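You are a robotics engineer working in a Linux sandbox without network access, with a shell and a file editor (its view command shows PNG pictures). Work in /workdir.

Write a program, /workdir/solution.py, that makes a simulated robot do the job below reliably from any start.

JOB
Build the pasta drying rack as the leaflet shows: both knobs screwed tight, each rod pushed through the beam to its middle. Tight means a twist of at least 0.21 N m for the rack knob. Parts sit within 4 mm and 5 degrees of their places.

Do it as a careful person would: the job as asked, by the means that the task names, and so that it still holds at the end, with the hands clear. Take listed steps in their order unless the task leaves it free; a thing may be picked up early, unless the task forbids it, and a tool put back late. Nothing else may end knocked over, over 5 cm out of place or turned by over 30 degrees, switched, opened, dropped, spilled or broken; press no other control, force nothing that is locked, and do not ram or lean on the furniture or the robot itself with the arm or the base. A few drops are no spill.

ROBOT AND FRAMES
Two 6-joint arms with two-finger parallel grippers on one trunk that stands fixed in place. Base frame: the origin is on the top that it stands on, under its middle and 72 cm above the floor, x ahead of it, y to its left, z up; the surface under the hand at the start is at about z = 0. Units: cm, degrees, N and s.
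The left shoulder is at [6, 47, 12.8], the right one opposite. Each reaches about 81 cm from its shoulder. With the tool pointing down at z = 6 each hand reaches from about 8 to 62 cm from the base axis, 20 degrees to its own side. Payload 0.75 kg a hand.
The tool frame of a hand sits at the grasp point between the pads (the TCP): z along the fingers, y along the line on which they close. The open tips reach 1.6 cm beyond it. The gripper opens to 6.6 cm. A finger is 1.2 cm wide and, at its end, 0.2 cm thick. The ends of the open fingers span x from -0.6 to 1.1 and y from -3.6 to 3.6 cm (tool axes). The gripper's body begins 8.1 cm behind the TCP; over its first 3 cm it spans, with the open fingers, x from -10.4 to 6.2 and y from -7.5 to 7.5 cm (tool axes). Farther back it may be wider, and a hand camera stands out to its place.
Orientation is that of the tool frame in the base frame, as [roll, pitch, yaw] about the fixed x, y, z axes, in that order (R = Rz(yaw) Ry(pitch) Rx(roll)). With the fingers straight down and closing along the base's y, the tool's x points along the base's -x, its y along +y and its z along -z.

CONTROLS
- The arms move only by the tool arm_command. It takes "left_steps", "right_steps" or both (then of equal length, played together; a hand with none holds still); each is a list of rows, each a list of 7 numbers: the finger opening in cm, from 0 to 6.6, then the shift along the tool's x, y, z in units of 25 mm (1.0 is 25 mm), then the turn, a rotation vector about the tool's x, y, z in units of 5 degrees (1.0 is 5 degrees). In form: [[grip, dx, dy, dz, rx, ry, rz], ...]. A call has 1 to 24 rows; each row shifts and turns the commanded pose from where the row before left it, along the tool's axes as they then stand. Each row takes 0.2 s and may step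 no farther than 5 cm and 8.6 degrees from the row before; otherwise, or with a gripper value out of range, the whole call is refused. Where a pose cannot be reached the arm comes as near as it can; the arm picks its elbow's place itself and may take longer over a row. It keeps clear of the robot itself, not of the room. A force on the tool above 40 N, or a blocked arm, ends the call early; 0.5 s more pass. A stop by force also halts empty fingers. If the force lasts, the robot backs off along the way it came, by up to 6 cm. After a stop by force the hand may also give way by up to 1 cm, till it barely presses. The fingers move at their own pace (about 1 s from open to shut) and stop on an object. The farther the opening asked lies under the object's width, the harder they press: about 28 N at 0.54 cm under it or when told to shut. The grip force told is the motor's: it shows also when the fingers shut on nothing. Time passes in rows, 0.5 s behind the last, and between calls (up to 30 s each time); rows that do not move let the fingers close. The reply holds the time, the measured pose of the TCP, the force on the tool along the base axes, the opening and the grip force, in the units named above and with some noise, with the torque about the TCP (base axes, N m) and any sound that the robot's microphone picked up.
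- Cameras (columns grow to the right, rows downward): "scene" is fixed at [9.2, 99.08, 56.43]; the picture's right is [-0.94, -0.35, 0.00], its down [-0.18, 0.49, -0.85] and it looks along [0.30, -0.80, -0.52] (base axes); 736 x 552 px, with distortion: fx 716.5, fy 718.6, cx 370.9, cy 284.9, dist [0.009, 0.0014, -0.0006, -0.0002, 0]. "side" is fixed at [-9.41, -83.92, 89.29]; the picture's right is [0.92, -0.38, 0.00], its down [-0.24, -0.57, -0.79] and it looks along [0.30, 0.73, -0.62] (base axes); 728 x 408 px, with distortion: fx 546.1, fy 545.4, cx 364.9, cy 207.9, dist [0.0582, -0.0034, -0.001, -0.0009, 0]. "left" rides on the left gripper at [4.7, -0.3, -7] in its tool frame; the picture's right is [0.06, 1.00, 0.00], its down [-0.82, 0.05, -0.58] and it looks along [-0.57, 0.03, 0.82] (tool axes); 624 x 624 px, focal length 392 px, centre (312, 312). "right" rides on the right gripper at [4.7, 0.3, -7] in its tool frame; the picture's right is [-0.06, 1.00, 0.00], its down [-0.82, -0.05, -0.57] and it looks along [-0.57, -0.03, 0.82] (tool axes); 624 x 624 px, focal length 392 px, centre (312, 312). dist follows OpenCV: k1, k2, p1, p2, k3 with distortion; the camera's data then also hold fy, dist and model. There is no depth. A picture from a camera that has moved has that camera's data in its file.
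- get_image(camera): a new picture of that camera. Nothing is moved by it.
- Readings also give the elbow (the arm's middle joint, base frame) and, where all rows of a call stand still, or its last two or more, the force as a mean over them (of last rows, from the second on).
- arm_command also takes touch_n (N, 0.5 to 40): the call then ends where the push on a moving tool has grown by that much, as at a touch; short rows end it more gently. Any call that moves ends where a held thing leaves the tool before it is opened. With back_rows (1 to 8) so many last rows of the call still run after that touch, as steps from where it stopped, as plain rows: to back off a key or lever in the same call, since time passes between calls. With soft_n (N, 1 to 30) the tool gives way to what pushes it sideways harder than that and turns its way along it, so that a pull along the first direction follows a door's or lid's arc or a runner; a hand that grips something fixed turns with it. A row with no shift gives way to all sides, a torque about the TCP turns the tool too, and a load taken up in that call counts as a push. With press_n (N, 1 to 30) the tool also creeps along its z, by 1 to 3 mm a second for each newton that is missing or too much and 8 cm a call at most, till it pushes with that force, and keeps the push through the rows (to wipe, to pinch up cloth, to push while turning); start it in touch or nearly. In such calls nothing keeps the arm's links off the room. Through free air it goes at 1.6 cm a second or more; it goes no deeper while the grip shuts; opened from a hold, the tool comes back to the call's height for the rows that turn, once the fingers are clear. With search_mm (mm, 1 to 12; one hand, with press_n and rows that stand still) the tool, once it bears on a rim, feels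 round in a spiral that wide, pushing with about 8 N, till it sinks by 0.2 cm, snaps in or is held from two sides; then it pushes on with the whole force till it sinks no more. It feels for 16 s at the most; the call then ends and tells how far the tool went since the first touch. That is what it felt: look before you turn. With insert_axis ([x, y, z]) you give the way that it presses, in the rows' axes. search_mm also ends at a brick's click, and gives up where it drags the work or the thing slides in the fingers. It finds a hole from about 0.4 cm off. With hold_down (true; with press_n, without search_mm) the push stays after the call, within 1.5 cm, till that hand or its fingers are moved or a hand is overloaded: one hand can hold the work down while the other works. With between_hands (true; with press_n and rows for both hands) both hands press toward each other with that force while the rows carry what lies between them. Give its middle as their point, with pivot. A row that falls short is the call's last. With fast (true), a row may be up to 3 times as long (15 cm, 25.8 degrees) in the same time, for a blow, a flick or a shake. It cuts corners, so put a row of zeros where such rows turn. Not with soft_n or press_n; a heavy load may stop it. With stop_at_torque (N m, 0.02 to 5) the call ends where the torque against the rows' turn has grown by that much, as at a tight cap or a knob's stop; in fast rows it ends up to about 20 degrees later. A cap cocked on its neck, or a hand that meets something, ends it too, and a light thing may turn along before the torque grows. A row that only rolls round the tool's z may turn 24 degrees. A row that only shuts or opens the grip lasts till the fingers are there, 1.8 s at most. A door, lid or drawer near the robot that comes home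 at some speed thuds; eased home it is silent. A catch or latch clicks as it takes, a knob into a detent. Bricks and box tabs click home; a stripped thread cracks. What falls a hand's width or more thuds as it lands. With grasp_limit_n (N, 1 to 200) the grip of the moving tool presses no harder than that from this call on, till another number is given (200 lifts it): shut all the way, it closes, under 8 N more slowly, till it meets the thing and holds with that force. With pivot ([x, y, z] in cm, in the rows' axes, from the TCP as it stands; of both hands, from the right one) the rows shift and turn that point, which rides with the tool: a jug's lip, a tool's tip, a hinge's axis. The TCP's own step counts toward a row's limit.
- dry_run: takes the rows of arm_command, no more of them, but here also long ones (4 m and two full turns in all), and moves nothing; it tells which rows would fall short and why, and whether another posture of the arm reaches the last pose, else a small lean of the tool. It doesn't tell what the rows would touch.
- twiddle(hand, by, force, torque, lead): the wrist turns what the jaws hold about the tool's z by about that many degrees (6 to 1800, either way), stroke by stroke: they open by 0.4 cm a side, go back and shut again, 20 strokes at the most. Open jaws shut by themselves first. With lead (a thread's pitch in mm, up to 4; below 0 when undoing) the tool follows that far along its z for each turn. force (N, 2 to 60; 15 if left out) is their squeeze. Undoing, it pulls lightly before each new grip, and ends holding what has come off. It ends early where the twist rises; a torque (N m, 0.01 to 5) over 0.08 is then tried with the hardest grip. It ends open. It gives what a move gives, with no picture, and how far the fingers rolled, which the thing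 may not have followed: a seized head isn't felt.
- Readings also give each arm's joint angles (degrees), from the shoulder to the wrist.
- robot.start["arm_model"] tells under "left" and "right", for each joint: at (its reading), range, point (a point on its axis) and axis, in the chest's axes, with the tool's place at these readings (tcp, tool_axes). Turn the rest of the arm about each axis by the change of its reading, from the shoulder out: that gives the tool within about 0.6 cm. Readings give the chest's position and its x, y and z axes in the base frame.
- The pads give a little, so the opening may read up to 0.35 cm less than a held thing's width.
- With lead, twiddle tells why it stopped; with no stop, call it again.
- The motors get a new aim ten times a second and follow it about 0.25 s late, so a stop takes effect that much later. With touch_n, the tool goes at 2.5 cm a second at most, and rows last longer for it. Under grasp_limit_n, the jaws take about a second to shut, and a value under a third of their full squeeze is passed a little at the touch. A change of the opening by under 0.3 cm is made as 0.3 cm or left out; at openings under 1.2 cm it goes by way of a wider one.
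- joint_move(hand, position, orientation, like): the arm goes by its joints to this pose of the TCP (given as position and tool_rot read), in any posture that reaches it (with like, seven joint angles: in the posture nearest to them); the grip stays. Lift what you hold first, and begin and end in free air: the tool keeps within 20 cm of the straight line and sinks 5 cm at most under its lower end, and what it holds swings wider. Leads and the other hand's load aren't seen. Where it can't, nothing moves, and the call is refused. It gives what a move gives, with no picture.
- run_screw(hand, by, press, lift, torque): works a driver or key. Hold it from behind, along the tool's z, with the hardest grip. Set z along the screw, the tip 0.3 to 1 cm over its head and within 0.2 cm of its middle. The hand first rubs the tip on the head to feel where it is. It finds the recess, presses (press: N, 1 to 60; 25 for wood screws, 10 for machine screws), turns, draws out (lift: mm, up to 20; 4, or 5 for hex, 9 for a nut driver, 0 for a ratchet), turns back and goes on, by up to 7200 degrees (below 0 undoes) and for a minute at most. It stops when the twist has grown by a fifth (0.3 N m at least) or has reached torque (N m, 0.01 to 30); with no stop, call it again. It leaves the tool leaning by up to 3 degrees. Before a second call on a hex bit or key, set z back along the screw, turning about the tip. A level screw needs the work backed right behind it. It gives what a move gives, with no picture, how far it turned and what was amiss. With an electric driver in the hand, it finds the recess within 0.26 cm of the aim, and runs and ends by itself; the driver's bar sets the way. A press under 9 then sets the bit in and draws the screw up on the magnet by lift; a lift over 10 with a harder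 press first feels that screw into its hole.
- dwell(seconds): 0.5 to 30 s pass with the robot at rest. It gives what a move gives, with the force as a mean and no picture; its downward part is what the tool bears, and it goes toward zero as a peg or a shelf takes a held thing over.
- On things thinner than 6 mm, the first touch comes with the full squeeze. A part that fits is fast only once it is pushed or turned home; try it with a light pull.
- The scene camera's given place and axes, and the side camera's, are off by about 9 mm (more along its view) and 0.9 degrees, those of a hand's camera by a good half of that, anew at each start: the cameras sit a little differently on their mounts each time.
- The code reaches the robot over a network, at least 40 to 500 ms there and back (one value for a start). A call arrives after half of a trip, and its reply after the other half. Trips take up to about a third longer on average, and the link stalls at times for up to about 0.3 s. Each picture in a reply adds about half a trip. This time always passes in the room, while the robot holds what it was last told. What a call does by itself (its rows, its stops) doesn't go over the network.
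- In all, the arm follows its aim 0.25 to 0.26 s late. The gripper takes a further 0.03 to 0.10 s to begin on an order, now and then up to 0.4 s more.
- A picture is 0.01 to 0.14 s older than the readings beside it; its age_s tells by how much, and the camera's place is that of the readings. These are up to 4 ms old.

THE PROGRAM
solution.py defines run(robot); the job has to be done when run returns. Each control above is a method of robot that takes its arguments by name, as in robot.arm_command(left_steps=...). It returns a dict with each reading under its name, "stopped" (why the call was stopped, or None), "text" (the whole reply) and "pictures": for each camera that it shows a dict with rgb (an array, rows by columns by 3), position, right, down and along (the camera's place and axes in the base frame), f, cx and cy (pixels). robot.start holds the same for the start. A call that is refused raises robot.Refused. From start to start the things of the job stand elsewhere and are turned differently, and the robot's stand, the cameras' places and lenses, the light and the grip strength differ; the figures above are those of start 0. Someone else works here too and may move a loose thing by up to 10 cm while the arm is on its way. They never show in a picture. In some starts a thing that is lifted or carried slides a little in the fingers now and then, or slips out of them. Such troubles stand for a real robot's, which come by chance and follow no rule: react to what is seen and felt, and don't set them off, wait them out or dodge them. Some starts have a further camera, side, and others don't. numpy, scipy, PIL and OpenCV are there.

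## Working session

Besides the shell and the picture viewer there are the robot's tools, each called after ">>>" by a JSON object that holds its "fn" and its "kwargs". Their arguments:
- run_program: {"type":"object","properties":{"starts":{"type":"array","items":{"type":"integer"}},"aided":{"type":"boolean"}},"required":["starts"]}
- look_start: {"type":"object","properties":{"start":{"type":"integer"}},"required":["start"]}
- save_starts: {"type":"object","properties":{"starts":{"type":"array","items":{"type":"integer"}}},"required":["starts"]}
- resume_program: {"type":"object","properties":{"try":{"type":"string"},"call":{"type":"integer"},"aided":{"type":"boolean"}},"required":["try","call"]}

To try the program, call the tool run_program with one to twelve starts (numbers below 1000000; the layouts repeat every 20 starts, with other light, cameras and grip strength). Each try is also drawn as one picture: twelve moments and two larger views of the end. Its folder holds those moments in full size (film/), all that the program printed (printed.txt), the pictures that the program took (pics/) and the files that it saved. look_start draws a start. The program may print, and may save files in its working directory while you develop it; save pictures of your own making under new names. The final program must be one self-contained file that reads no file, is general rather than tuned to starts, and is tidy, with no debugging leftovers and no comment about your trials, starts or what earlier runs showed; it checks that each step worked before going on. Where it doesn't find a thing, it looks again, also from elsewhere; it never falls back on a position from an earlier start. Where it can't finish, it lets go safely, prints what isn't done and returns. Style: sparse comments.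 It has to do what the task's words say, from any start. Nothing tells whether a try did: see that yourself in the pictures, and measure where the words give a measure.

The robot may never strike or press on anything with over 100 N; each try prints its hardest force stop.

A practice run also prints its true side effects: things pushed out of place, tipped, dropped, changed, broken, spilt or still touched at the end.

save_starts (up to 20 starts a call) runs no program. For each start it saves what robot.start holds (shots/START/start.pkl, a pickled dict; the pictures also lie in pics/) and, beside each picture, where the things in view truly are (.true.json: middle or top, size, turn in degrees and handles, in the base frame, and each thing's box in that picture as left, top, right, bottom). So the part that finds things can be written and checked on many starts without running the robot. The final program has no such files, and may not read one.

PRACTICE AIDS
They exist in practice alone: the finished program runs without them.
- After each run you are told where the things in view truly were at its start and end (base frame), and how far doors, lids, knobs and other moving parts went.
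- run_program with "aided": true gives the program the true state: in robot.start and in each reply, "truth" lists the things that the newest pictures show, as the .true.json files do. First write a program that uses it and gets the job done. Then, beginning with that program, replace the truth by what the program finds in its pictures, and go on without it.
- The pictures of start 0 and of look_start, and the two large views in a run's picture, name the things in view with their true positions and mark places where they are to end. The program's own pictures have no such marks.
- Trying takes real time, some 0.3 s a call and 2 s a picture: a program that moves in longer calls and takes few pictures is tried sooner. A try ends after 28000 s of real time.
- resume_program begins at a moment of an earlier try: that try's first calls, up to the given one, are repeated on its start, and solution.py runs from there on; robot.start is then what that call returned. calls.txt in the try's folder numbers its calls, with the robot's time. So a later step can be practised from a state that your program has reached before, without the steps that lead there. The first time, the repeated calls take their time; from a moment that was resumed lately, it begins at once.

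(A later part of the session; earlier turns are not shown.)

```bash
cd /workdir; sed -n 1,420p src/f_job.py
```

```text
# The job. Posts and beam are placed in the frame of the base, knobs and rods in that of the beam.

HEIGHTS = {"post": 1.3 - SOCKET_DEPTH + POST_LENGTH / 2, "beam": 1.3 - SOCKET_DEPTH + POST_LENGTH + 1.4, "knob": 2.6, "rod": 0}
ENDS = {"right": -SOCKET_Y, "left": SOCKET_Y}
SCREWING_REACH = 44.5
ROD_END, LIGHT_GRIP = 10.5, 3
# Spreads: how far the base may have been nudged, the beam swayed, the right camera's place mistaken, a rod moved in its hole.
NUDGE, SWAY = (0.5, 0.5, 0.1, 0.1, 0.1, 2), (0.15, 0.1, 0.08, 0.1, 1, 1)
MISTAKE, PLAY = (0.5, 0.5, 0.5, 1, 1, 1), (1, 0.05, 0.05, 0.1, 1.5, 1.5)
# For each kind: the camera's distance, its lines of sight, the part's spread, and where to search from.
INSPECTIONS = {
    "post": (32, [(0.8, -0.4, -1), (0.8, 0.3, -0.8)], (0.15, 0.15, 0.3, 0.7, 0.7, 2), [pose()]),
    "beam": (28, [(1, -0.4, -0.8), (1, 0.2, -1.2)], (0.3, 0.3, 0.4, 1, 1, 1), [pose(), shift(Z)]),
    "knob": (20, [(0.8, -0.7, -0.9), (1, 0.1, -1)], (0.05, 0.05, 0.5, 1, 1, 0.1), [pose(), shift(0.8 * Z)]),
    "rod": (30, [(0, -0.3, -1)], PLAY,
            [pose(rot(droop * np.sign(x) * Y)) @ shift(x * X) for x in np.arange(-12, 3.1, 1.5) for droop in (0, 2.8)]),
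}


class Job(Cell):
    def __init__(self, robot):
        super().__init__(robot)
        self.rack, self.twists = {}, {}
        self.outlook, self.unpushed, self.tip_error = None, None, 0.1

    @property
    def beam(self):
        return self.rack.get(("beam", 0))

    def seat(self, kind, y):
        return self.base if kind in ("post", "beam") else self.beam, shift(0, y, HEIGHTS[kind])

    def install(self, part, y):
        part.holder, part.place = self.seat(part.kind, y)
        self.rack[part.kind, y] = part

    def take_stock(self):
        self.survey()
        if self.missing():
            raise Trouble("not all parts are to be seen")
        self.spots = {kind: [part.pose for part in self.loose(kind)] for kind in COUNTS}
        rods, beams = self.loose("rod"), self.loose("beam")
        ends = np.vstack([apply(rod.pose, [ROD_LENGTH / 2 * X, -ROD_LENGTH / 2 * X]) for rod in rods])
        back = max(beams[0].pose[0, 3] + 5, 47)
        studs = [apply(post.pose, (POST_LENGTH / 2 + STUD_LENGTH) * Z) for post in self.loose("post")]
        left = min([100] + [stud[1] - 3 for stud in studs if stud[0] > back + 2])
        self.room.set_bounds(back, left, np.mean(sorted(ends[:, 1])[:2]) - 4.5)
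        rest = pose(square(sum(rod.pose[:3, :3] for rod in rods)), (*np.mean([rod.pose[:2, 3] for rod in rods], 0), 0))
        for side in (-1, 1):
            self.room.fixtures["rail", side] = (rest @ shift(7.95 * side * X), np.array([1.0, 13.5, 1.9]))
            self.room.fixtures["crossbar", side] = (rest @ shift(10 * side * Y), np.array([7.2, 1.1, 0.65]))

    def fetch(self, kind):
        """The left hand takes a loose part; a rod beyond its reach comes by way of the right hand."""
        arms = self.arms[:1 + (kind == "rod")]
        self.park(self.right)
        for _ in range(3):
            parts = sorted((part for part in self.loose(kind) if not part.ghost), key=lambda part: (not part.astray, -part.pose[1, 3]))
            options = [(arm, part, grasps) for part in parts for arm in arms]
            options += [(arm, part, makeshift_grasps) for part in parts for arm in arms if kind != "knob"]
            arm, part, choices = next((option for option in options if self.grasp_for(*option) is not None), [None] * 3)
            if part is None:
                break
            self.pick(arm, part, choices)
            if choices is grasps:
                if arm is self.right:
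                    self.offer(part)
                    self.pick(self.left, part)
                return part
            self.in_hand(part, arm.look())
            self.put_down(part)
            self.park(arm)
        raise Trouble(f"there is no {kind} that can be taken")

    def offer(self, rod):
        """The right hand holds a rod where the left can take it."""
        room, right = self.room, self.right
        joints, tool = right.joints, right.tool
        for k in range(400):
            middle = np.array([26, 0, 14]) + room.random.normal(size=3) * [4, 5, 3] * k / 100
            offered = pose(rot(room.random.normal() * k / 8 * Z) @ rot(room.random.uniform(55, 75) * X), middle) @ inv(rod.place)
            if room.fits(right, [offered, offered @ shift(-5 * Z)], 3):
                right.joints, right.tool = right.posture(offered), offered
                grasp = self.grasp_for(self.left, rod)
                roomy = grasp is not None and room.fits(self.left, [grasp], 2, skip=[rod])
                right.joints, right.tool = joints, tool
                if roomy:
                    return self.in_hand(rod, self.look_from(right, offered))
        raise Trouble("there is no room to hand a rod over")

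    def sight_rack(self, views, with_beam=True):
        """Measures the base and then the beam, which sways with the posts."""
        base, beam = self.base, with_beam and self.beam
        base.pose = before = pose(rot(heading(base.pose[:3, 0]) * Z), (*base.pose[:2, 3], 1.3))
        if beam:
            self.install(beam, 0)
        fit = self.fit(views, {base: NUDGE})
        note("  rack", fit.share(base), len(fit.matched[base]), untwist(inv(before) @ base.pose))
        if beam:
            fit = self.sight_beam(views, beam.place)
        if fit.share(beam or base) < 0.55:
            base.pose = before
            raise Trouble("the rack is not where it was")

    def sight_beam(self, views, place):
        self.beam.place = place
        sway = spread_about(self.base.pose, self.beam, SWAY)
        fit = self.best_fit(views, self.beam, sway, [pose(rot(lean * Y)) @ place for lean in (0, 1.5, -1.5, 3, 4.5)], 0.8)
        note("  beam", fit.share(self.beam), len(fit.matched[self.beam]), untwist(shift(-HEIGHTS["beam"] * Z) @ self.beam.place))
        return fit

    def inspect(self, kind, y):
        """How far the part at a seat of the rack is off its place; None if it is not there."""
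        room, (holder, place) = self.room, self.seat(kind, y)
        distance, directions, spread, offsets = INSPECTIONS[kind]
        part = Part(kind, place)
        part.holder = holder
        self.left.jaws(6.6)
        views = [self.look_at(self.left, part.spine, distance, self.base.pose[:3, :3] @ way, 30) for way in directions]
        if kind == "rod":
            self.post_observer(y)
            views = self.both_views(*views)
        else:
            self.sight_rack(views, kind != "beam")
        known = self.rack.pop((kind, y), None)
        others = [other for other in room.parts if not other.ghost and other is not known]
        fit = self.best_fit(views, part, spread, [place @ offset for offset in offsets], others=others)
        note("  inspect", kind, y, len(fit.matched[part]), fit.share(part), fit.doubt(part)[:3].max(), untwist(inv(place) @ part.place))
        if fit.share(part) < {"knob": 0.35, "rod": 0.65}.get(kind, 0.55):
            if known:
                known.hand_to(None)
            return None
        room.parts, self.rack[kind, y] = others + [part], part
        if fit.doubt(part)[:3].max() > 0.25:
            raise Trouble(f"cannot make out how the {kind} sits")
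        return untwist(inv(place) @ part.place)

    def post_stands(self, y):
        off = self.inspect("post", y)
        return off is not None and abs(off[2]) < 0.4 and norm(off[3:5]) < 3

    def beam_sits(self, y):
        off = self.inspect("beam", y)
        return off is not None and abs(off[2]) < 0.25 and norm(off[3:]) < 2.5

    def knob_is_tight(self, y):
        off = self.inspect("knob", y)
        return off is not None and off[2] < 0.25 and self.twists.get(y, 0) > 0.23

    def rod_is_centred(self, y):
        believed, off = self.rack.get(("rod", y)), self.inspect("rod", y)
        if off is None:
            return False
        if believed and abs(believed.place[0, 3]) < 0.15 and abs(off[0]) < 0.5:
            self.tip_error = np.clip(self.tip_error + 0.6 * (off[0] - believed.place[0, 3]), -0.25, 0.3)
        note("  tip error", self.tip_error)
        return abs(off[0]) < 0.25

    def set_post(self, y):
        arm, room, base = self.left, self.room, self.base
        if ("post", y) in self.rack:
            raise Trouble("the post sticks in its socket")
        post = self.fetch("post")

        def socket(turn):
            return base.pose @ pose(rot(turn * Z), (0, y, 1.3))

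        def holding(turn, *foot):
            return socket(turn) @ shift(foot) @ shift(POST_LENGTH / 2 * Z) @ inv(post.place)

        looks = ((-6, -5, 4), (-6, 5, 4), (2.2, 0, 2.5))
        turns = [turn for turn in (-90, 0, 90, 180)
                 if room.fits(arm, [holding(turn, *foot) for foot in looks + ((0, 0, -1.4),)], 0.5, skip=[post])]
        if not turns:
            raise Trouble("there is no way to the socket")
        turn = turns[0]
        room.travel(arm, holding(turn, *looks[0]))
        for _ in range(4):
            views = []
            for foot in looks:
                arm.move(holding(turn, *foot), rest=2)
                views.append(arm.look())
                self.in_hand(post, views[-1])
            self.sight_rack(views)
            hover = holding(turn, -0.05, 0, 0.5)
            arm.move(hover, 0.5)
            arm.settle(hover, apply(post.place, -POST_LENGTH / 2 * Z), 0.1, 3)
            for z in (0.2, -0.2, -0.5, -0.8, -1.2):
                blocked = arm.move(holding(turn, -0.05, 0, z), 0.1, free=False)
                foot = apply(inv(socket(turn)) @ post.pose, -POST_LENGTH / 2 * Z)
                if blocked or foot[2] > z + 0.8:
                    break
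            note("  foot", foot)
            if foot[2] < -0.6 and not blocked:
                break
            arm.move(shift(2.5 * Z) @ arm.tool, 0.3, free=False)
        else:
            raise Trouble("the post does not go in")
        self.install(post, y)
        arm.jaws(3.0)
        arm.jaws(5.0)
        arm.withdraw()

    def stretch(self, base):
        return norm((apply(base, -SOCKET_Y * Y) - self.left.shoulder)[:2])

    def within_reach(self):
        return self.stretch(self.base.pose) < SCREWING_REACH + 1.2

    def draw_near(self):
        """Slides the base till the left hand can reach down on both studs."""
        arm, room, base, post = self.left, self.room, self.base, self.rack["post", SOCKET_Y]

        def clear(way):
            balls = [moved(part.pose, part_balls(part)) for part in room.parts if part is not base and not part.holder]
            return min(box_distance(base.pose @ shift(s * way), base.half, np.vstack(balls)).min() for s in (0.3, 0.6, 1))

        def grip(turn, M):
            return M @ pose(rot(turn * Z) @ rot(-58 * Y) @ rot(180 * Z) @ DOWN, (0, SOCKET_Y, 6.2))

        if self.within_reach():
            return
        self.survey()
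        ways = [next((way for way in np.outer(np.arange(1, 40, 0.5), rot(bend * Z) @ Y)
                      if self.stretch(base.pose @ shift(way)) < SCREWING_REACH), None) for bend in (0, 6, -6, 12, -12, 18, 26)]
        ways = sorted((way for way in ways if way is not None), key=lambda way: -min(clear(way), 1.0))
        for way, turn in itertools.product(ways, (-90, 0, 90)):
            tools = [grip(turn, base.pose @ shift(s * way)) for s in np.linspace(0, 1, 5)]
            if room.fits(arm, [tools[0] @ shift(-5 * Z)] + tools + [tools[-1] @ shift(-5 * Z)], 0.3, 5.0, [post]):
                break
        else:
            raise Trouble("the base cannot be drawn nearer")
        note("  slide", way, clear(way), turn)
        self.sight_rack([self.look_from(arm, tools[0] @ shift(-5 * Z), 5.0)])
        arm.move(grip(turn, base.pose), 0.8, rest=1)
        arm.jaws(0)
        base.hand_to(arm)
        arm.move(grip(turn, base.pose @ shift(way + 0.7 * unit(way))), 0.4, free=False)
        self.let_go(base, None)
        self.sight_rack([self.look_at(arm, base.pose[:3, 3], 38, -Z)])

    def set_beam(self, y):
        arm, room, base = self.left, self.room, self.base
        if self.beam:
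            raise Trouble("the beam sticks on the studs")
        if not all(map(self.post_stands, ENDS.values())):
            raise Trouble("a post does not stand right")
        self.draw_near()
        beam = self.fetch("beam")

        def seat():
            a, b = (apply(self.rack["post", end].pose, (POST_LENGTH / 2 + STUD_LENGTH) * Z) for end in ENDS.values())
            return pose(rot((heading(b - a) - 90) * Z), (*(a + b)[:2] / 2, base.pose[2, 3] + HEIGHTS["beam"]))

        def holding(lift):
            return seat() @ shift(lift * Z) @ inv(beam.place)

        def watch():
            views = [self.right.look(), arm.look()]
            before = beam.place
            fit = self.fit(views, {beam: in_fingers(beam), base: FIXED, views[0]: MISTAKE}, reaches=WIDE)
            note("  watch", fit.share(beam), fit.share(self.rack["post", -SOCKET_Y]), untwist(inv(before) @ beam.place), fit.doubt(beam))
            return untwist(inv(seat()) @ beam.pose)

        room.travel(arm, holding(STUD_LENGTH + 2))
        self.right.jaws(6.6)
        room.travel(self.right, room.vantage(self.right, apply(seat(), -8 * Y), 26, seat()[:3, :3] @ (1, 0.4, -0.2), 35))
        self.call("dwell", seconds=0.5)
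        for _ in range(4):
            watch()
            arm.move(holding(STUD_LENGTH + 0.7), 0.4, rest=2)
            watch()
            arm.settle(holding(STUD_LENGTH + 0.4), within=0.06)
            arm.move(holding(STUD_LENGTH - 1.3), 0.15, free=False)
            off = watch()
            note("  beam off", off)
            if off[2] < STUD_LENGTH - 0.7 and abs(off[3]) < 1.5:
                break
            arm.move(holding(STUD_LENGTH + 1.5), 0.3, free=False)
        else:
            raise Trouble("the beam does not go over the studs")
        arm.move(holding(0.2), 0.15, free=False)
        self.let_go(beam, base)
        self.install(beam, y)
        for end in ENDS.values():
            self.install(self.rack["post", end], end)
        self.park(self.right)

    def over_stud(self, y, height, roll, held=Z):
        """The tool points down with its last joint at roll; the held point is above the knob's seat."""
        point = apply(self.beam.pose, (0, y, HEIGHTS["knob"] + height))
        q = self.left.posture(pose(DOWN, point + Z), -360)
        if q is None:
            raise Trouble("the stud is out of reach")
        R = self.left.tool_at([*q[:5], roll])[:3, :3]
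        return pose(R, point - R @ held)

    def start_knob(self, y):
        arm, knob = self.left, self.fetch("knob")
        views = [self.look_from(arm, self.over_stud(y, 3.5, roll)) for roll in (-50, -140)]
        self.in_hand(knob, views[-1])
        self.sight_rack(views)
        held = knob.place[:3, 3]
        arm.move(self.over_stud(y, 1.6, -140, held), 0.4)
        arm.settle(self.over_stud(y, 1.5, -140, held), held)
        arm.move(self.over_stud(y, 0.4, -140, held), 0.1, free=False)
        note("  knob at", apply(inv(self.beam.pose), knob.pose[:3, 3]))
        arm.trace([self.over_stud(y, 0.45, roll, held) for roll in range(-132, 141, 8)], free=False)
        self.install(knob, y)

    def screw_knob(self, y):
        arm, idle, tests = self.left, [], 0

        def regrip(height, roll):
            arm.jaws(4.0)
            arm.roll(roll - arm.joints[5], 20)
            arm.move(self.over_stud(y, height, roll), 0.3, rest=1)
            arm.jaws(0)
            if abs(arm.width - WIDTHS["knob"]) > 0.3:
                raise Trouble("the knob is not on its stud")

        self.draw_near()
        if ("knob", y) in self.rack:
            height = self.rack["knob", y].place[2, 3] - HEIGHTS["knob"]
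            self.sight_rack([self.look_from(arm, self.over_stud(y, 4.5, -140), 4.0)])
        else:
            height, self.twists[y] = 0.6, 0
            self.start_knob(y)
        for stroke in range(14):
            regrip(max(height - 0.08 * stroke, 0) - 0.1, -140)
            if not arm.roll(280, 12, stop_at_torque=0.08):
                idle.append(arm.torque)
                continue
            regrip(-0.1, -100)
            twists = [0]
            # On in small steps, till the twist is ample or the pads begin to slip.
            while len(twists) < 17 and max(twists) < np.clip(twists[-1] + 0.07, 0.2, 0.32) and not arm.roll(3, 3, rest=2):
                twists.append(abs(arm.torque - np.median(idle or [0])))
            note("  stroke", stroke, np.array(idle), np.array(twists))
            self.twists[y], tests = max(self.twists.get(y, 0), *twists), tests + (max(twists) > 0.2)
            if max(twists) > 0.29 or tests == 3:
                break
        arm.jaws(4.5)
        arm.withdraw()

    def post_observer(self, y):
        """Puts the right camera beside the rack, where it sees the whole way of that rod."""
        points = apply(self.beam.pose, [(x, y, 0) for x in (-16, -8, 0, 6, 12)] + [(0, y, -22)])
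        distance = max(34, norm(points[2] - self.right.shoulder) - 44)
        self.right.jaws(6.6)
        self.room.travel(self.right, self.room.vantage(self.right, points, distance, self.base.pose[:3, :3] @ (0, 1, -0.8), 30))
        self.call("dwell", seconds=0.5)

    def both_views(self, left_view):
        """Measures the rack, and a held rod, with both cameras. This ties the right camera to the left hand."""
        base, beam, views = self.base, self.beam, [self.right.look(), left_view]
        base.pose = pose(rot(heading(base.pose[:3, 0]) * Z), (*base.pose[:2, 3], 1.3))
        self.install(beam, 0)
        spreads = {base: NUDGE, beam: spread_about(base.pose, beam, np.add(SWAY, NUDGE)), views[0]: MISTAKE}
        for rod in self.room.load(self.left):
            self.in_hand(rod, left_view)
            spreads[rod] = in_fingers(rod)
        fit = self.align(views, spreads, reaches=WIDE)
        note("  both", fit.share(base), fit.share(beam), 0, untwist(shift(-HEIGHTS["beam"] * Z) @ beam.place), untwist(inv(self.right.tool @ self.right.mount) @ views[0].pose))
        if fit.share(beam) < 0.4:
            raise Trouble("the rack is not where it was")
        self.outlook, self.unpushed = views[0].tool, beam.place
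        return views

    def side_view(self):
        """A picture from the right camera, with the beam measured in it."""
        view = self.right.look()
        view.tool = self.outlook
        self.sight_beam([view], self.unpushed)
        return view

    def hole(self, y):
        return pose(self.base.pose[:3, :3], apply(self.beam.pose, y * Y))

    def give(self, y):
        """How far the beam has been pushed back at that hole."""
        return apply(self.beam.place - self.unpushed, y * Y)[0]

    def calmest(self, rod, way, leans, opening):
        """The hand's roll about the rod, and its extra lean, with which the arm goes along a way best."""
        arm, costs = self.left, {}
        for tilt in itertools.product(range(-40, 51, 10), leans):
            tools = way(tilt)
            if self.room.fits(arm, [tools[0] @ shift(-4 * Z), *tools, tools[-1] @ shift(-4 * Z)], 0.3, opening, [rod]):
                costs[tilt] = np.abs(np.diff([arm.posture(tool) for tool in tools], axis=0)).max() + np.abs(tilt) @ (0.1, 0.3)
        note("  rolls", len(costs), costs and min(costs, key=costs.get))
        if not costs:
            raise Trouble("there is no room to work on the rod")
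        return min(costs, key=costs.get)

    def start_rod(self, y):
        """Puts a rod into its hole, as far as it goes without pushing the rack back."""
        arm, rod = self.left, self.fetch("rod")

        def holding(tilt, *tip):
            return hole @ pose(rot(tilt[0] * X), -1.4 * X) @ shift(tip) @ shift(-ROD_LENGTH / 2 * X) @ inv(rod.place)

        hole = self.hole(y)
        tilt = self.calmest(rod, lambda tilt: [holding(tilt, x, 0, 0) for x in range(-4, 7)], [0], OPENINGS["rod"])
        self.room.travel(arm, holding(tilt, -4, 0, -1))
        self.post_observer(y)
        for _ in range(4):
            for tip in ((-2.5, 0, -1), (-0.8, 0, -0.6)):
                arm.move(holding(tilt, *tip), 0.5, rest=2)
                self.both_views(arm.look())
                hole = self.hole(y)
            arm.move(holding(tilt, -0.5, 0, 0), 0.3)
            arm.settle(holding(tilt, -0.5, 0, 0), apply(rod.place, ROD_LENGTH / 2 * X), 0.06)
            for x in (0.9, 1.8, 3.0, 4.2, 5.4):
                arm.move(holding(tilt, x, 0, 0), 0.15, free=False)
                view = self.side_view()
                depth = apply(inv(self.beam.pose) @ rod.pose, ROD_LENGTH / 2 * X)[0] + 1.4
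                note("  step", x, depth, self.give(y))
```

```bash
cd /workdir; sed -n 420,560p src/f_job.py
```

```text
                note("  step", x, depth, self.give(y))
                if self.give(y) > 0.8:
                    break
            self.fit([view], {rod: in_fingers(rod)}, reaches=WIDE)
            off = -apply(inv(rod.pose) @ self.beam.pose, y * Y)
            note("  hole", off)
            if depth > 2.5 and norm(off[1:]) < 0.6:
                self.let_go(rod, self.beam)
                self.install(rod, y)
                rod.place = shift(off[0], y, 0)
                return
            arm.move(holding(tilt, -2.5, 0, 0), 0.15, free=False)
        raise Trouble("the rod does not go into its hole")

    def sight_rod(self, rod, y, views, offsets, least=0.5):
        """Measures a rod in its hole, searching from these offsets."""
        rod.place = shift(offsets[0], y, 0)
        spread = spread_about(self.beam.pose @ shift(y * Y), rod, PLAY)
        for pitches in ((0,), (0, 1.5, -1.5, 3, -3)):
            places = [pose(rot(pitch * Y), y * Y) @ shift(offset * X) for pitch in pitches for offset in offsets]
            fit = self.best_fit(views, rod, spread, places)
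            if fit.share(rod) > 0.75:
                break
        note("  rod", fit.share(rod), len(fit.matched[rod]), fit.doubt(rod)[0], untwist(shift(-y * Y) @ rod.place))
        if fit.share(rod) < least:
            raise Trouble("the rod is not in its hole")

    def push_rod(self, y):
        """Slides a rod till it is at its middle or binds. It is held lightly by its end, so that it lines up with the hole."""
        if ("rod", y) not in self.rack:
            self.start_rod(y)
        arm, rod = self.left, self.rack["rod", y]
        hole, off = self.hole(y), rod.place[0, 3]

        def holding(tilt, off):
            return hole @ pose(rot(tilt[0] * X) @ rot((tilt[1] - 12) * Y) @ DOWN, (off - ROD_END) * X) @ shift(-0.7 * Z)

        tilt = self.calmest(rod, lambda tilt: [holding(tilt, x) for x in np.linspace(off, 0, 9)], (0, 8, 16, 24), OPENINGS["rod"])
        arm.jaws(OPENINGS["rod"])
        self.room.travel(arm, holding(tilt, off) @ shift(-4 * Z))
        self.post_observer(y)
        self.sight_rod(rod, y, self.both_views(arm.look()), off + np.array([0, -0.8, 0.8]), 0.65)
        hole = self.hole(y)
        # Near the middle, the offset is best known from the last look from above.
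        aim = off = off if abs(off) < 2 and abs(rod.place[0, 3] - off) < 0.4 else rod.place[0, 3]
        grasp = shift(apply(rod.pose, -ROD_END * X) - apply(hole, (off - ROD_END) * X)) @ holding(tilt, off)
        arm.move(grasp, 0.6)
        arm.settle(grasp, within=0.1, tries=2)
        arm.jaws(0, LIGHT_GRIP)
        arm.move(holding(tilt, aim), 0.2, free=False)
        note("  light", arm.width, self.reading["left_grasp_force"])
        if abs(arm.width - WIDTHS["rod"]) > 0.35:
            raise Trouble("missed the rod")
        for _ in range(int(abs(off)) + 1):
            step, before = np.clip(-off, -1.2, 1.2), off
            if abs(step) < 0.12:
                break
            aim += step
            arm.move(holding(tilt, aim), 0.2, free=False, rest=1)
            self.sight_rod(rod, y, [self.side_view()], off + step * np.array([1, 0.5, 0]))
            off = rod.place[0, 3] = rod.place[0, 3] + self.tip_error
            note("  slide", aim, off, untwist(inv(holding(tilt, aim)) @ arm.tool)[:3], self.give(y))
            if self.give(y) * np.sign(step) > 0.45 or abs(before + step - off) > 0.7:
                note("  BINDS")
                arm.move(holding(tilt, aim - self.give(y)), 0.2, free=False)
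                break
        arm.jaws(OPENINGS["rod"])
        arm.withdraw()

    def review_rods(self):
        """Looks over all rods once more, and sets right any that has shifted."""
        self.park(self.right)
        self.left.jaws(6.6)
        views = [self.look_at(self.left, apply(self.beam.pose, [(-12, y, 0), (12, y, 0)]), 30, (0, -0.3, -1), 30) for y in (6, -6)]
        self.sight_rack(views)
        self.align(views, {self.beam: FIXED, **dict.fromkeys(views, np.multiply(MISTAKE, 0.3))})
        doubtful = []
        for y in HOLE_YS:
            rod = self.rack.get(("rod", y))
            seen = rod and self.fit(views, {rod: PLAY}).share(rod) > 0.6
            note("  review", y, seen, rod and untwist(rod.place))
            if not (seen and abs(rod.place[0, 3]) < 0.3):
                doubtful.append(y)
        for y in doubtful:
            if not (self.rod_is_centred(y) or self.attempt("a shifted rod", self.push_rod, self.rod_is_centred, y)):
                raise Trouble("a rod is off its middle")

    def steps(self):
        """Each step's name, what does it, what checks it, and where on the rack."""
        yield "calibration", self.calibrate, None
        yield "finding the parts", self.take_stock, None
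        for side, y in ENDS.items():
            yield f"the {side} post", self.set_post, self.post_stands, y
        yield "bringing the base within reach", self.draw_near, self.within_reach
        yield "the beam", self.set_beam, self.beam_sits, 0
        for side, y in ENDS.items():
            yield f"the {side} knob", self.screw_knob, self.knob_is_tight, y
        for number, y in enumerate(HOLE_YS[::-1], 1):
            yield f"rod {number}", self.push_rod, self.rod_is_centred, y
        yield "the last look at the rods", self.review_rods, None

    def attempt(self, name, action, check, *where):
        """Does a step till its check passes. After a mishap, all loose parts are looked for anew."""
        mishap = False
        for _ in range(10):
            try:
                if mishap and check:
                    self.back_off()
                    self.survey()
                    if check(*where):
                        return True
                    if self.missing():
                        self.survey()
                action(*where)
                if not check or check(*where):
                    return True
                print(f"{name}: not right yet")
                mishap = self.missing() > 0
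            except (Trouble, self.robot.Refused) as trouble:
                print(f"{name}: {trouble}")
                mishap = True
        return False

    def stand_down(self):
        """Leaves both hands empty and clear of the work."""
        for _ in range(3):
            with contextlib.suppress(Trouble, self.robot.Refused):
                self.back_off()
                for arm in self.arms:
                    self.park(arm)
                return


def run(robot):
    job = Job(robot)
    steps = list(job.steps())
    while steps and job.attempt(*steps[0]):
        steps.pop(0)
    job.stand_down()
    print("Not done: " + ", ".join(step[0] for step in steps) if steps else "The rack is built.")
```

```bash
cd /workdir; cat src/e_cell.py
```

```text
# The cell: both arms, the room, and what every step needs

NEAR, WIDE = (8, 5, 3, 3), (20, 12, 8, 5, 3, 3)
HOMES = {"left": pose(DOWN, (24, 56, 30)), "right": pose(DOWN, (26, -26, 24))}
COUNTS = {"knob": 2, "beam": 1, "post": 2, "rod": 7}
OPENINGS = {"post": 4.2, "beam": 5.0, "knob": 5.0, "rod": 2.8}
WIDTHS = {"post": 2.13, "beam": 2.75, "knob": 2.87, "rod": 0.9}
SURVEY = [[(40, 50), (20, 50), (20, 22), (42, 20)], [(36, -4), (28, -22)]]
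LYING, FALLEN = (1, 1, 0.05, 0.1, 0.1, 5), (1, 1, 1, 5, 5, 5)


def on_table(part, spread=LYING):
    if spread is FALLEN and part.kind != "knob":
        return spread_about(lengthwise(part.spine[-1] - part.spine[0], part.pose[:3, 3]), part, (1, 1, 1, 2, 5, 5))
    return spread_about(shift(part.pose[:3, 3]), part, spread)


def in_fingers(part):
    return spread_about(part.holder.tool @ shift(Z), part, (0.4, 0.15, 0.4, 0.3, 4, 0.6))


def squared(part):
    """A held part's place once the pads have centred it and lie flat on it."""
    M = part.place
    if part.kind in ("rod", "knob"):
        k = 0 if part.kind == "rod" else 2
        M = pose(swing(DOWN[:, k], M[:3, k] * -np.sign(M[k, k])) @ DOWN, M[:3, 3])
    across = M[:3, np.argmax(np.abs(M[1, :3]))]
    M = about(Z, swing(across, Y * np.sign(across[1]))) @ M
    return shift(-M[1, 3] * Y) @ M


def lengthwise(axis, origin):
    """A frame with its x along the axis and its y level."""
    level = rot(heading(axis) * Z)
    return pose(swing(level[:, 0], axis) @ level, origin)


def grasps(arm, part):
    """Tool poses for taking a part, the best first."""
    M = part.pose
    if part.kind == "post":
        for lean, skew in itertools.product((36, 28, 18), (0, 4, -4, 7, -7, 10, -10)):
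            frame = lengthwise(M[:3, 2], apply(M, -4 * Z) + Z * (1 + abs(skew) / 50))
            yield frame @ pose(rot(skew / 2 * Z) @ rot(skew * X) @ rot(lean * Y) @ rot(180 * Z) @ DOWN)
    elif part.kind == "beam":
        for lean in (20, 12, 4):
            yield lengthwise(-M[:3, 1], M[:3, 3] + 0.7 * Z) @ pose(rot(-lean * Y) @ DOWN)
    elif part.kind == "knob":
        outward = heading(M[:3, 3] - arm.shoulder)
        for yaw in sorted(range(-180, 180, 20), key=abs):
            yield pose(rot((outward + yaw) * Z) @ DOWN, M[:3, 3] + 1.1 * Z)
    else:
        spots, lean, side = ((-3.5,), 12, -1) if arm.name == "left" else ((5.7, 5.0), 0, 1)
        away = M[:3, 0] * np.sign(M[0, 0])
        depths = (0.6, 0.9, 1.15, 1.35)[:3 + part.astray * (not part.holder)]
        for axis, roll, along, depth in itertools.product((away, -away), (0, 10, -10, 20, -20, 30, -30, -40), spots, depths):
            R = rot(side * roll * X) @ rot(-lean * Y) @ DOWN
            yield lengthwise(axis, M[:3, 3]) @ pose(R, along * X) @ shift(-depth * Z)


def makeshift_grasps(arm, part):
    """Tool poses that serve only for moving a long part to a better place."""
    axis, depths = unit(part.spine[-1] - part.spine[0]), (0.7, 1.1, 1.35) if part.kind == "rod" else (0.8, 1.4)
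    rolls = (0, 20, -20, 35, -35) if part.kind == "rod" else (0,)
    for along, side, lean, roll, depth in itertools.product((0, 3, -3, 6, -6, 9, -9), (1, -1), (0, 20, -20), rolls, depths):
        yield lengthwise(side * axis, part.pose[:3, 3]) @ pose(rot(roll * X) @ rot(lean * Y) @ DOWN, along * X) @ shift(-depth * Z)


class Cell:
    def __init__(self, robot):
        self.robot, self.reading = robot, robot.start
        self.arms = self.left, self.right = Arm(self, "left"), Arm(self, "right")
        self.room, self.base, self.spots = Room(self.arms), None, {}

    def call(self, name, **arguments):
        self.reading = getattr(self.robot, name)(**arguments)
        for arm in self.arms:
            arm.refresh()
        return self.reading

    def picture(self, camera):
        return self.robot.get_image(camera=camera)["pictures"][camera]

    def check_hold(self, arm):
        for part in self.room.load(arm):
            if arm.width < WIDTHS.get(part.kind, 2) - 0.5:
                part.hand_to(None)
                note("  SLIP", part.kind, "t", self.reading["t"], part.pose[:3, 3])
                raise Trouble(f"the {part.kind} slipped out of the {arm.name} hand")

    def loose(self, kind):
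        return [part for part in self.room.parts if part.kind == kind and not part.holder]

    def missing(self):
        return sum(COUNTS.values()) - sum(part is not self.base and not part.ghost for part in self.room.parts)

    def parked(self, arm):
        return norm((arm.tool - HOMES[arm.name])[:3, 3]) < 3

    def park(self, arm):
        if not self.parked(arm):
            self.room.travel(arm, HOMES[arm.name])

    def look_from(self, arm, tool, opening=None):
        arm.jaws(arm.grip if opening is None else opening)
        self.room.travel(arm, tool)
        self.call("dwell", seconds=0.5)
        return arm.look()

    def look_at(self, arm, target, distance, direction, stray=50):
        return self.look_from(arm, self.room.vantage(arm, target, distance, direction, stray))

    def fit(self, views, spreads, others=None, **options):
        for view in views:
            view.pose = view.tool @ view.arm.mount
        return Fit(views, spreads, others or self.room.parts, **options)

    def align(self, views, spreads, **options):
        """A fit after which the pictures keep the camera places that it found."""
        fit = self.fit(views, spreads, **options)
        for view in views:
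            view.tool = view.pose @ inv(view.arm.mount)
        return fit

    def best_fit(self, views, part, spread, places, enough=1.0, searches=(NEAR,), others=None):
        """Fits a part from each of several starting places, till one is good enough; keeps the best."""
        results = []
        for part.place, reaches in itertools.product(places, searches):
            fit = self.fit(views, {part: spread}, others, reaches=reaches)
            if fit.share(part) > enough:
                return fit
            results.append((fit, part.place))
        fit, part.place = max(results, key=lambda result: result[0].tally[part][0] * result[0].share(part))
        return fit

    def sight_base(self, view):
        """Where the camera stood relative to the base, with the weights of that measurement."""
        start = view.pose
        bases = [self.base] * bool(self.base) + list(candidates([view], "base", [], 1.3, most=1))
        for k, base in itertools.product(range(10), bases):
            view.pose = start @ twist(self.room.random.normal(size=6) * [0.3, 0.3, 1.5, 0.5, 0.5, 0.5] * (k > 1))
            fit = Fit([view], {base: FIXED, view: (2, 2, 1.5, 4, 4, 4)}, reaches=((10, 6, 3, 3), WIDE)[k % 2])
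            if fit.share(base) > 0.87 and fit.doubt(view)[3:].max() < 1.6 and np.sum(fit.matched[base][:, 13] == SOCKET) > 8:
                self.base = self.base or base
                covariance = 2 * fit.covariance[view] + np.diag(np.square([0.01] * 3 + [0.02] * 3))
                return view, inv(base.pose) @ view.pose, np.linalg.cholesky(inv(covariance)).T
        note("  no sight", view.arm.name)
        return None

    def calibrate(self):
        """Both arms look at the base from postures far apart."""
        room, sightings, self.base = self.room, [], None
        room.fixtures["clutter"] = (shift(30, 0, 0), np.array([40, 90, 7]))
        self.park(self.right)
        for arm in self.arms:
            seen, direction = [], -Z + 0.5 * Y * (arm is self.right)
            for k in range(20):
                if not seen:
                    target = self.base.pose[:3, 3] if self.base else np.array([33, (22, 8, 36)[k % 3], 0])
                    tool = room.vantage(arm, target, 40 - k % 8, rot(8 * (k % 4) * (-1) ** k * Y) @ direction)
                else:
                    target = apply(self.base.pose, (-4 if arm is self.right else (-4, 4)[k % 2]) * Y)
                    postures = np.array([q for q, along in room.viewpoints(arm, target, (33, 26, 29)[k % 3], direction, 55)
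                                         if angle(along, -Z) < 52 and room.clearance(arm, q) > 4]).reshape(-1, 6)
                    if not len(postures):
                        continue
                    novelty = norm((postures[:, None] - seen) * [1.5, 1.5, 1.5, 1, 1, 0.4], axis=-1).min(1)
                    tool = arm.tool_at(postures[np.argsort(novelty)[len(novelty) * 9 // 10]])
                sighting = self.sight_base(self.look_from(arm, tool))
                if sighting:
                    sightings.append(sighting)
                    seen.append(arm.joints)
                    misses = calibrate(self.arms, sightings, self.base)
                    arm.calibrated = len(seen) > 2
                if len(seen) == (8 if arm is self.left else 6):
                    break
            else:
                raise Trouble(f"the {arm.name} camera does not make out the base")
            note(arm.name, misses.round(1), arm.bias, np.median(arm.casts, 0))
            self.park(arm)
            if np.sum(misses > 8) > 1:
                raise Trouble("the pictures of the base do not agree")
        room.parts = [self.base]

    def find(self, views, kind, fallen):
        """Adds the missing parts of a kind that the pictures show best."""
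        missing, found = COUNTS[kind] - sum(part.kind == kind for part in self.room.parts), []
        levels = LEVELS[kind][:bool(missing) * (3 if fallen else 1)]
        for part in (part for level in levels for part in candidates(views, kind, self.room.parts, level, *(0.25, 5) * fallen)):
            fit = self.best_fit(views, part, on_table(part, FALLEN if fallen else LYING), [part.place], 0.85, (NEAR, WIDE)[:1 + fallen])
            if fallen: note("  try", kind, fit.share(part), fit.doubt(part)[:3], part.spine[[0, -1]].ravel())
            if fit.share(part) > 0.68 - 0.08 * fallen and part.spine[:, 2].min() > part.half.min() - 0.4 and not part.ghost:
                found.append((fit.share(part) * min(fit.tally[part][0] / 100, 1), part))
            if not fallen and sum(share > 0.85 for share, _ in found) > missing:
                break
        for share, part in sorted(found, key=lambda entry: -entry[0]):
            if missing and not any(box_distance(*other.box, np.c_[part.spine, [0.2] * 5])[1:-1].max() < 0 for other in self.room.parts):
                if kind == "post" and stud_evidence(views, part, self.room.parts) < 0:
                    part.pose = part.pose @ pose(rot(180 * X))
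                self.room.parts.append(part)
                missing -= 1
                note("  found", kind, share, part.pose[:3, 3])

    def survey(self):
        """Finds all loose parts anew. While one is missing, the places where it may be stuck are kept clear of."""
        room, views = self.room, []
        room.fixtures["clutter"] = (shift(30, 0, 0), np.array([40, 90, 7]))
        for stray in (0, 6, 10):
            for arm, targets in zip(self.arms, SURVEY):
                arm.jaws(6.6)
                for target in targets + stray * room.random.uniform(-1, 1, (len(targets), 2)):
                    views.append(self.look_at(arm, np.r_[target, 0], 42 - stray, -Z, 25 + 3 * stray))
                self.park(arm)
            ghosts = [part for part in room.parts if part.ghost]
            self.find_base(views)
            room.parts = [part for part in room.parts if part is self.base or part.holder]
            for fallen, kind in itertools.product((False, True)[:1 + bool(self.spots)], COUNTS):
                self.find(views, kind, fallen)
            if not self.missing():
                break
            room.parts += ghosts
        del room.fixtures["clutter"]

    def find_base(self, views):
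        base, before = self.base, self.base.pose
        guesses = [guess.pose for guess in candidates(views, "base", [], 1.3, most=3)]
        nearby = [before @ twist(x) for x in self.room.random.normal(size=(30, 6)) * [1.5, 1.5, 0, 0, 0, 7]]
        others = [part for part in self.room.parts if part.holder]
        fit = self.best_fit(views, base, on_table(base), [before] + guesses + nearby, 0.75, (WIDE,), others)
        note("  base", fit.share(base), untwist(inv(before) @ base.pose))
        if fit.share(base) < 0.55:
            base.pose = before
            raise Trouble("the base is not to be seen")

    def locate(self, views, part, spread, least=0.55):
        before = part.place
        fit = self.best_fit(views, part, on_table(part, spread), [before], 0.75, (NEAR, WIDE))
        note("  locate", part.kind, fit.share(part), len(fit.matched[part]), untwist(inv(before) @ part.place), fit.doubt(part)[:3].max())
        if fit.share(part) < least:
            part.place = before
        return bool(fit.share(part) >= least)

    def find_stud(self, arm, post, views):
        for end in (1, -1, 0):
            evidence = stud_evidence(views, post, self.room.parts)
            note("  stud", evidence)
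            if abs(evidence) > 0.2:
                post.pose = post.pose @ pose(rot(180 * X * (evidence < 0)))
                return
            views.append(self.look_at(arm, apply(post.pose, 12 * end * Z), 24, -Z))
        raise Trouble("cannot tell the post's ends apart")

    def grasp_for(self, arm, part, choices=grasps):
        for grasp in choices(arm, part):
            way = [grasp @ shift(-back * Z) for back in (5, 3, 1.5, 0)]
            if self.room.fits(arm, way + [shift(6 * Z) @ grasp], 0.1, OPENINGS[part.kind], [part]):
                return grasp
        return None

    def approach(self, arm, part, choices):
        """Brings the open hand near a part, measuring it on the way; gives the grasp."""
        spread = (0.6, 0.6, 0.6, 2, 2, 2) if part.holder else LYING
        arm.jaws(6.6)
        views = [self.look_at(arm, part.spine, 28, -Z)]
        seen = self.locate(views, part, spread)
        if seen and part.kind == "post":
            self.find_stud(arm, part, views)
        for least in (0.75, 0.5) * seen:
            grasp, before = self.grasp_for(arm, part, choices), part.pose
            if grasp is None:
                raise Trouble(f"there is no room to take the {part.kind}")
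            views.append(self.look_from(arm, grasp @ shift(-5 * Z), OPENINGS[part.kind]))
            if self.locate(views[-1:], part, np.minimum(spread, (0.2, 0.2, 0.2, 0.5, 0.5, 0.5)), least):
                return part.pose @ inv(before) @ grasp
            self.locate(views, part, FALLEN, 0.7)
        raise Trouble(f"the {part.kind} is not where it was")

    def pick(self, arm, part, choices=grasps):
        """Takes a part from where it lies, or from the other hand."""
        giver, grasp = part.holder, self.approach(arm, part, choices)
        arm.move(grasp @ shift(-0.6 * Z), 0.8)
        arm.move(grasp, 0.3, rest=1)
        arm.settle(grasp, within=0.2, tries=2)
        note("  grasp off", untwist(inv(grasp) @ arm.tool), "t", self.reading["t"])
        if norm((arm.tool - grasp)[:3, 3]) < 0.45:
            arm.jaws(0)
        if abs(arm.width - WIDTHS[part.kind]) > 0.3:
            raise Trouble(f"missed the {part.kind}")
        if giver:
            self.let_go(part, arm)
        part.hand_to(arm)
        part.place = squared(part)
        if giver:
            self.park(giver)
        else:
            arm.move(shift(6 * Z) @ arm.tool)

    def in_hand(self, part, view):
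        """Measures how a held part sits between the pads."""
        M = part.place = squared(part)
        places = [about(Z, rot(pitch * Y)) @ M for pitch in (0, 5, -5, 10, -10, 16, -16, 23, -23)]
        fit = self.best_fit([view], part, in_fingers(part), places, 0.8, (NEAR, WIDE))
        note("  in hand", part.kind, fit.share(part), len(fit.matched[part]), untwist(inv(M) @ part.place))
        if fit.share(part) < 0.55:
            part.place = M
            raise Trouble(f"cannot see how the {part.kind} sits in the hand")

    def let_go(self, part, holder):
        arm = part.holder
        part.hand_to(holder)
        arm.jaws(OPENINGS.get(part.kind, OPENINGS["post"]))
        arm.withdraw()

    def put_down(self, part):
        """Lays a held part on one of the spots where the parts were first found."""
        arm, room, spots = part.holder, self.room, self.spots[part.kind]
        if part.kind == "rod":
            spots = spots + [lengthwise(spot[:3, 2], (*spot[:2, 3], 0.5)) for spot in self.spots["post"]]
        yaws = {"post": [0], "knob": range(0, 360, 30)}.get(part.kind, (0, 180))
        rolls = (0, 20, -20, 40, -40) if part.kind == "rod" else [0]
        spots = [spot @ pose(rot(yaw * Z) @ rot(roll * X)) for roll in rolls for spot in spots for yaw in yaws]
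        boxes = [other.box for other in room.parts if other is not part]
        for gap, lift, stray in ((0.6, 0.1, 0), (0.6, 0.5, 0), (0.3, 0.5, 1.5), (0.3, 1.2, 3), (-9, 2.5, 3)):
            for spot in spots * (1 + 20 * bool(stray) // len(spots)):
                spot = shift(*room.random.normal(size=2) * stray, lift) @ spot
                tool, balls = spot @ inv(part.place), moved(spot, part_balls(part))
                if (min(box_distance(*box, balls).min() for box in boxes) > gap and
                        room.fits(arm, [shift(5 * Z) @ tool, tool, tool @ shift(-3 * Z)], 0.05, OPENINGS[part.kind], [part])):
                    room.travel(arm, shift(5 * Z) @ tool)
                    arm.move(tool, 0.5, free=False)
                    self.let_go(part, None)
                    part.pose = shift(-lift * Z) @ spot
                    return
        raise Trouble(f"there is no room to lay the {part.kind} down")

    def back_off(self):
        """Empties the hands and takes them off the work."""
        if self.base:
            self.base.hand_to(None)
        for arm in self.arms:
            if not self.room.load(arm):
                arm.jaws(max(arm.grip, min(arm.width + 1.8, 6.6)))
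                if self.room.clearance(arm, arm.joints) < 1:
                    arm.withdraw()
        for arm in self.arms[::-1]:
            for part in self.room.load(arm):
                self.put_down(part)
            self.park(arm)
```

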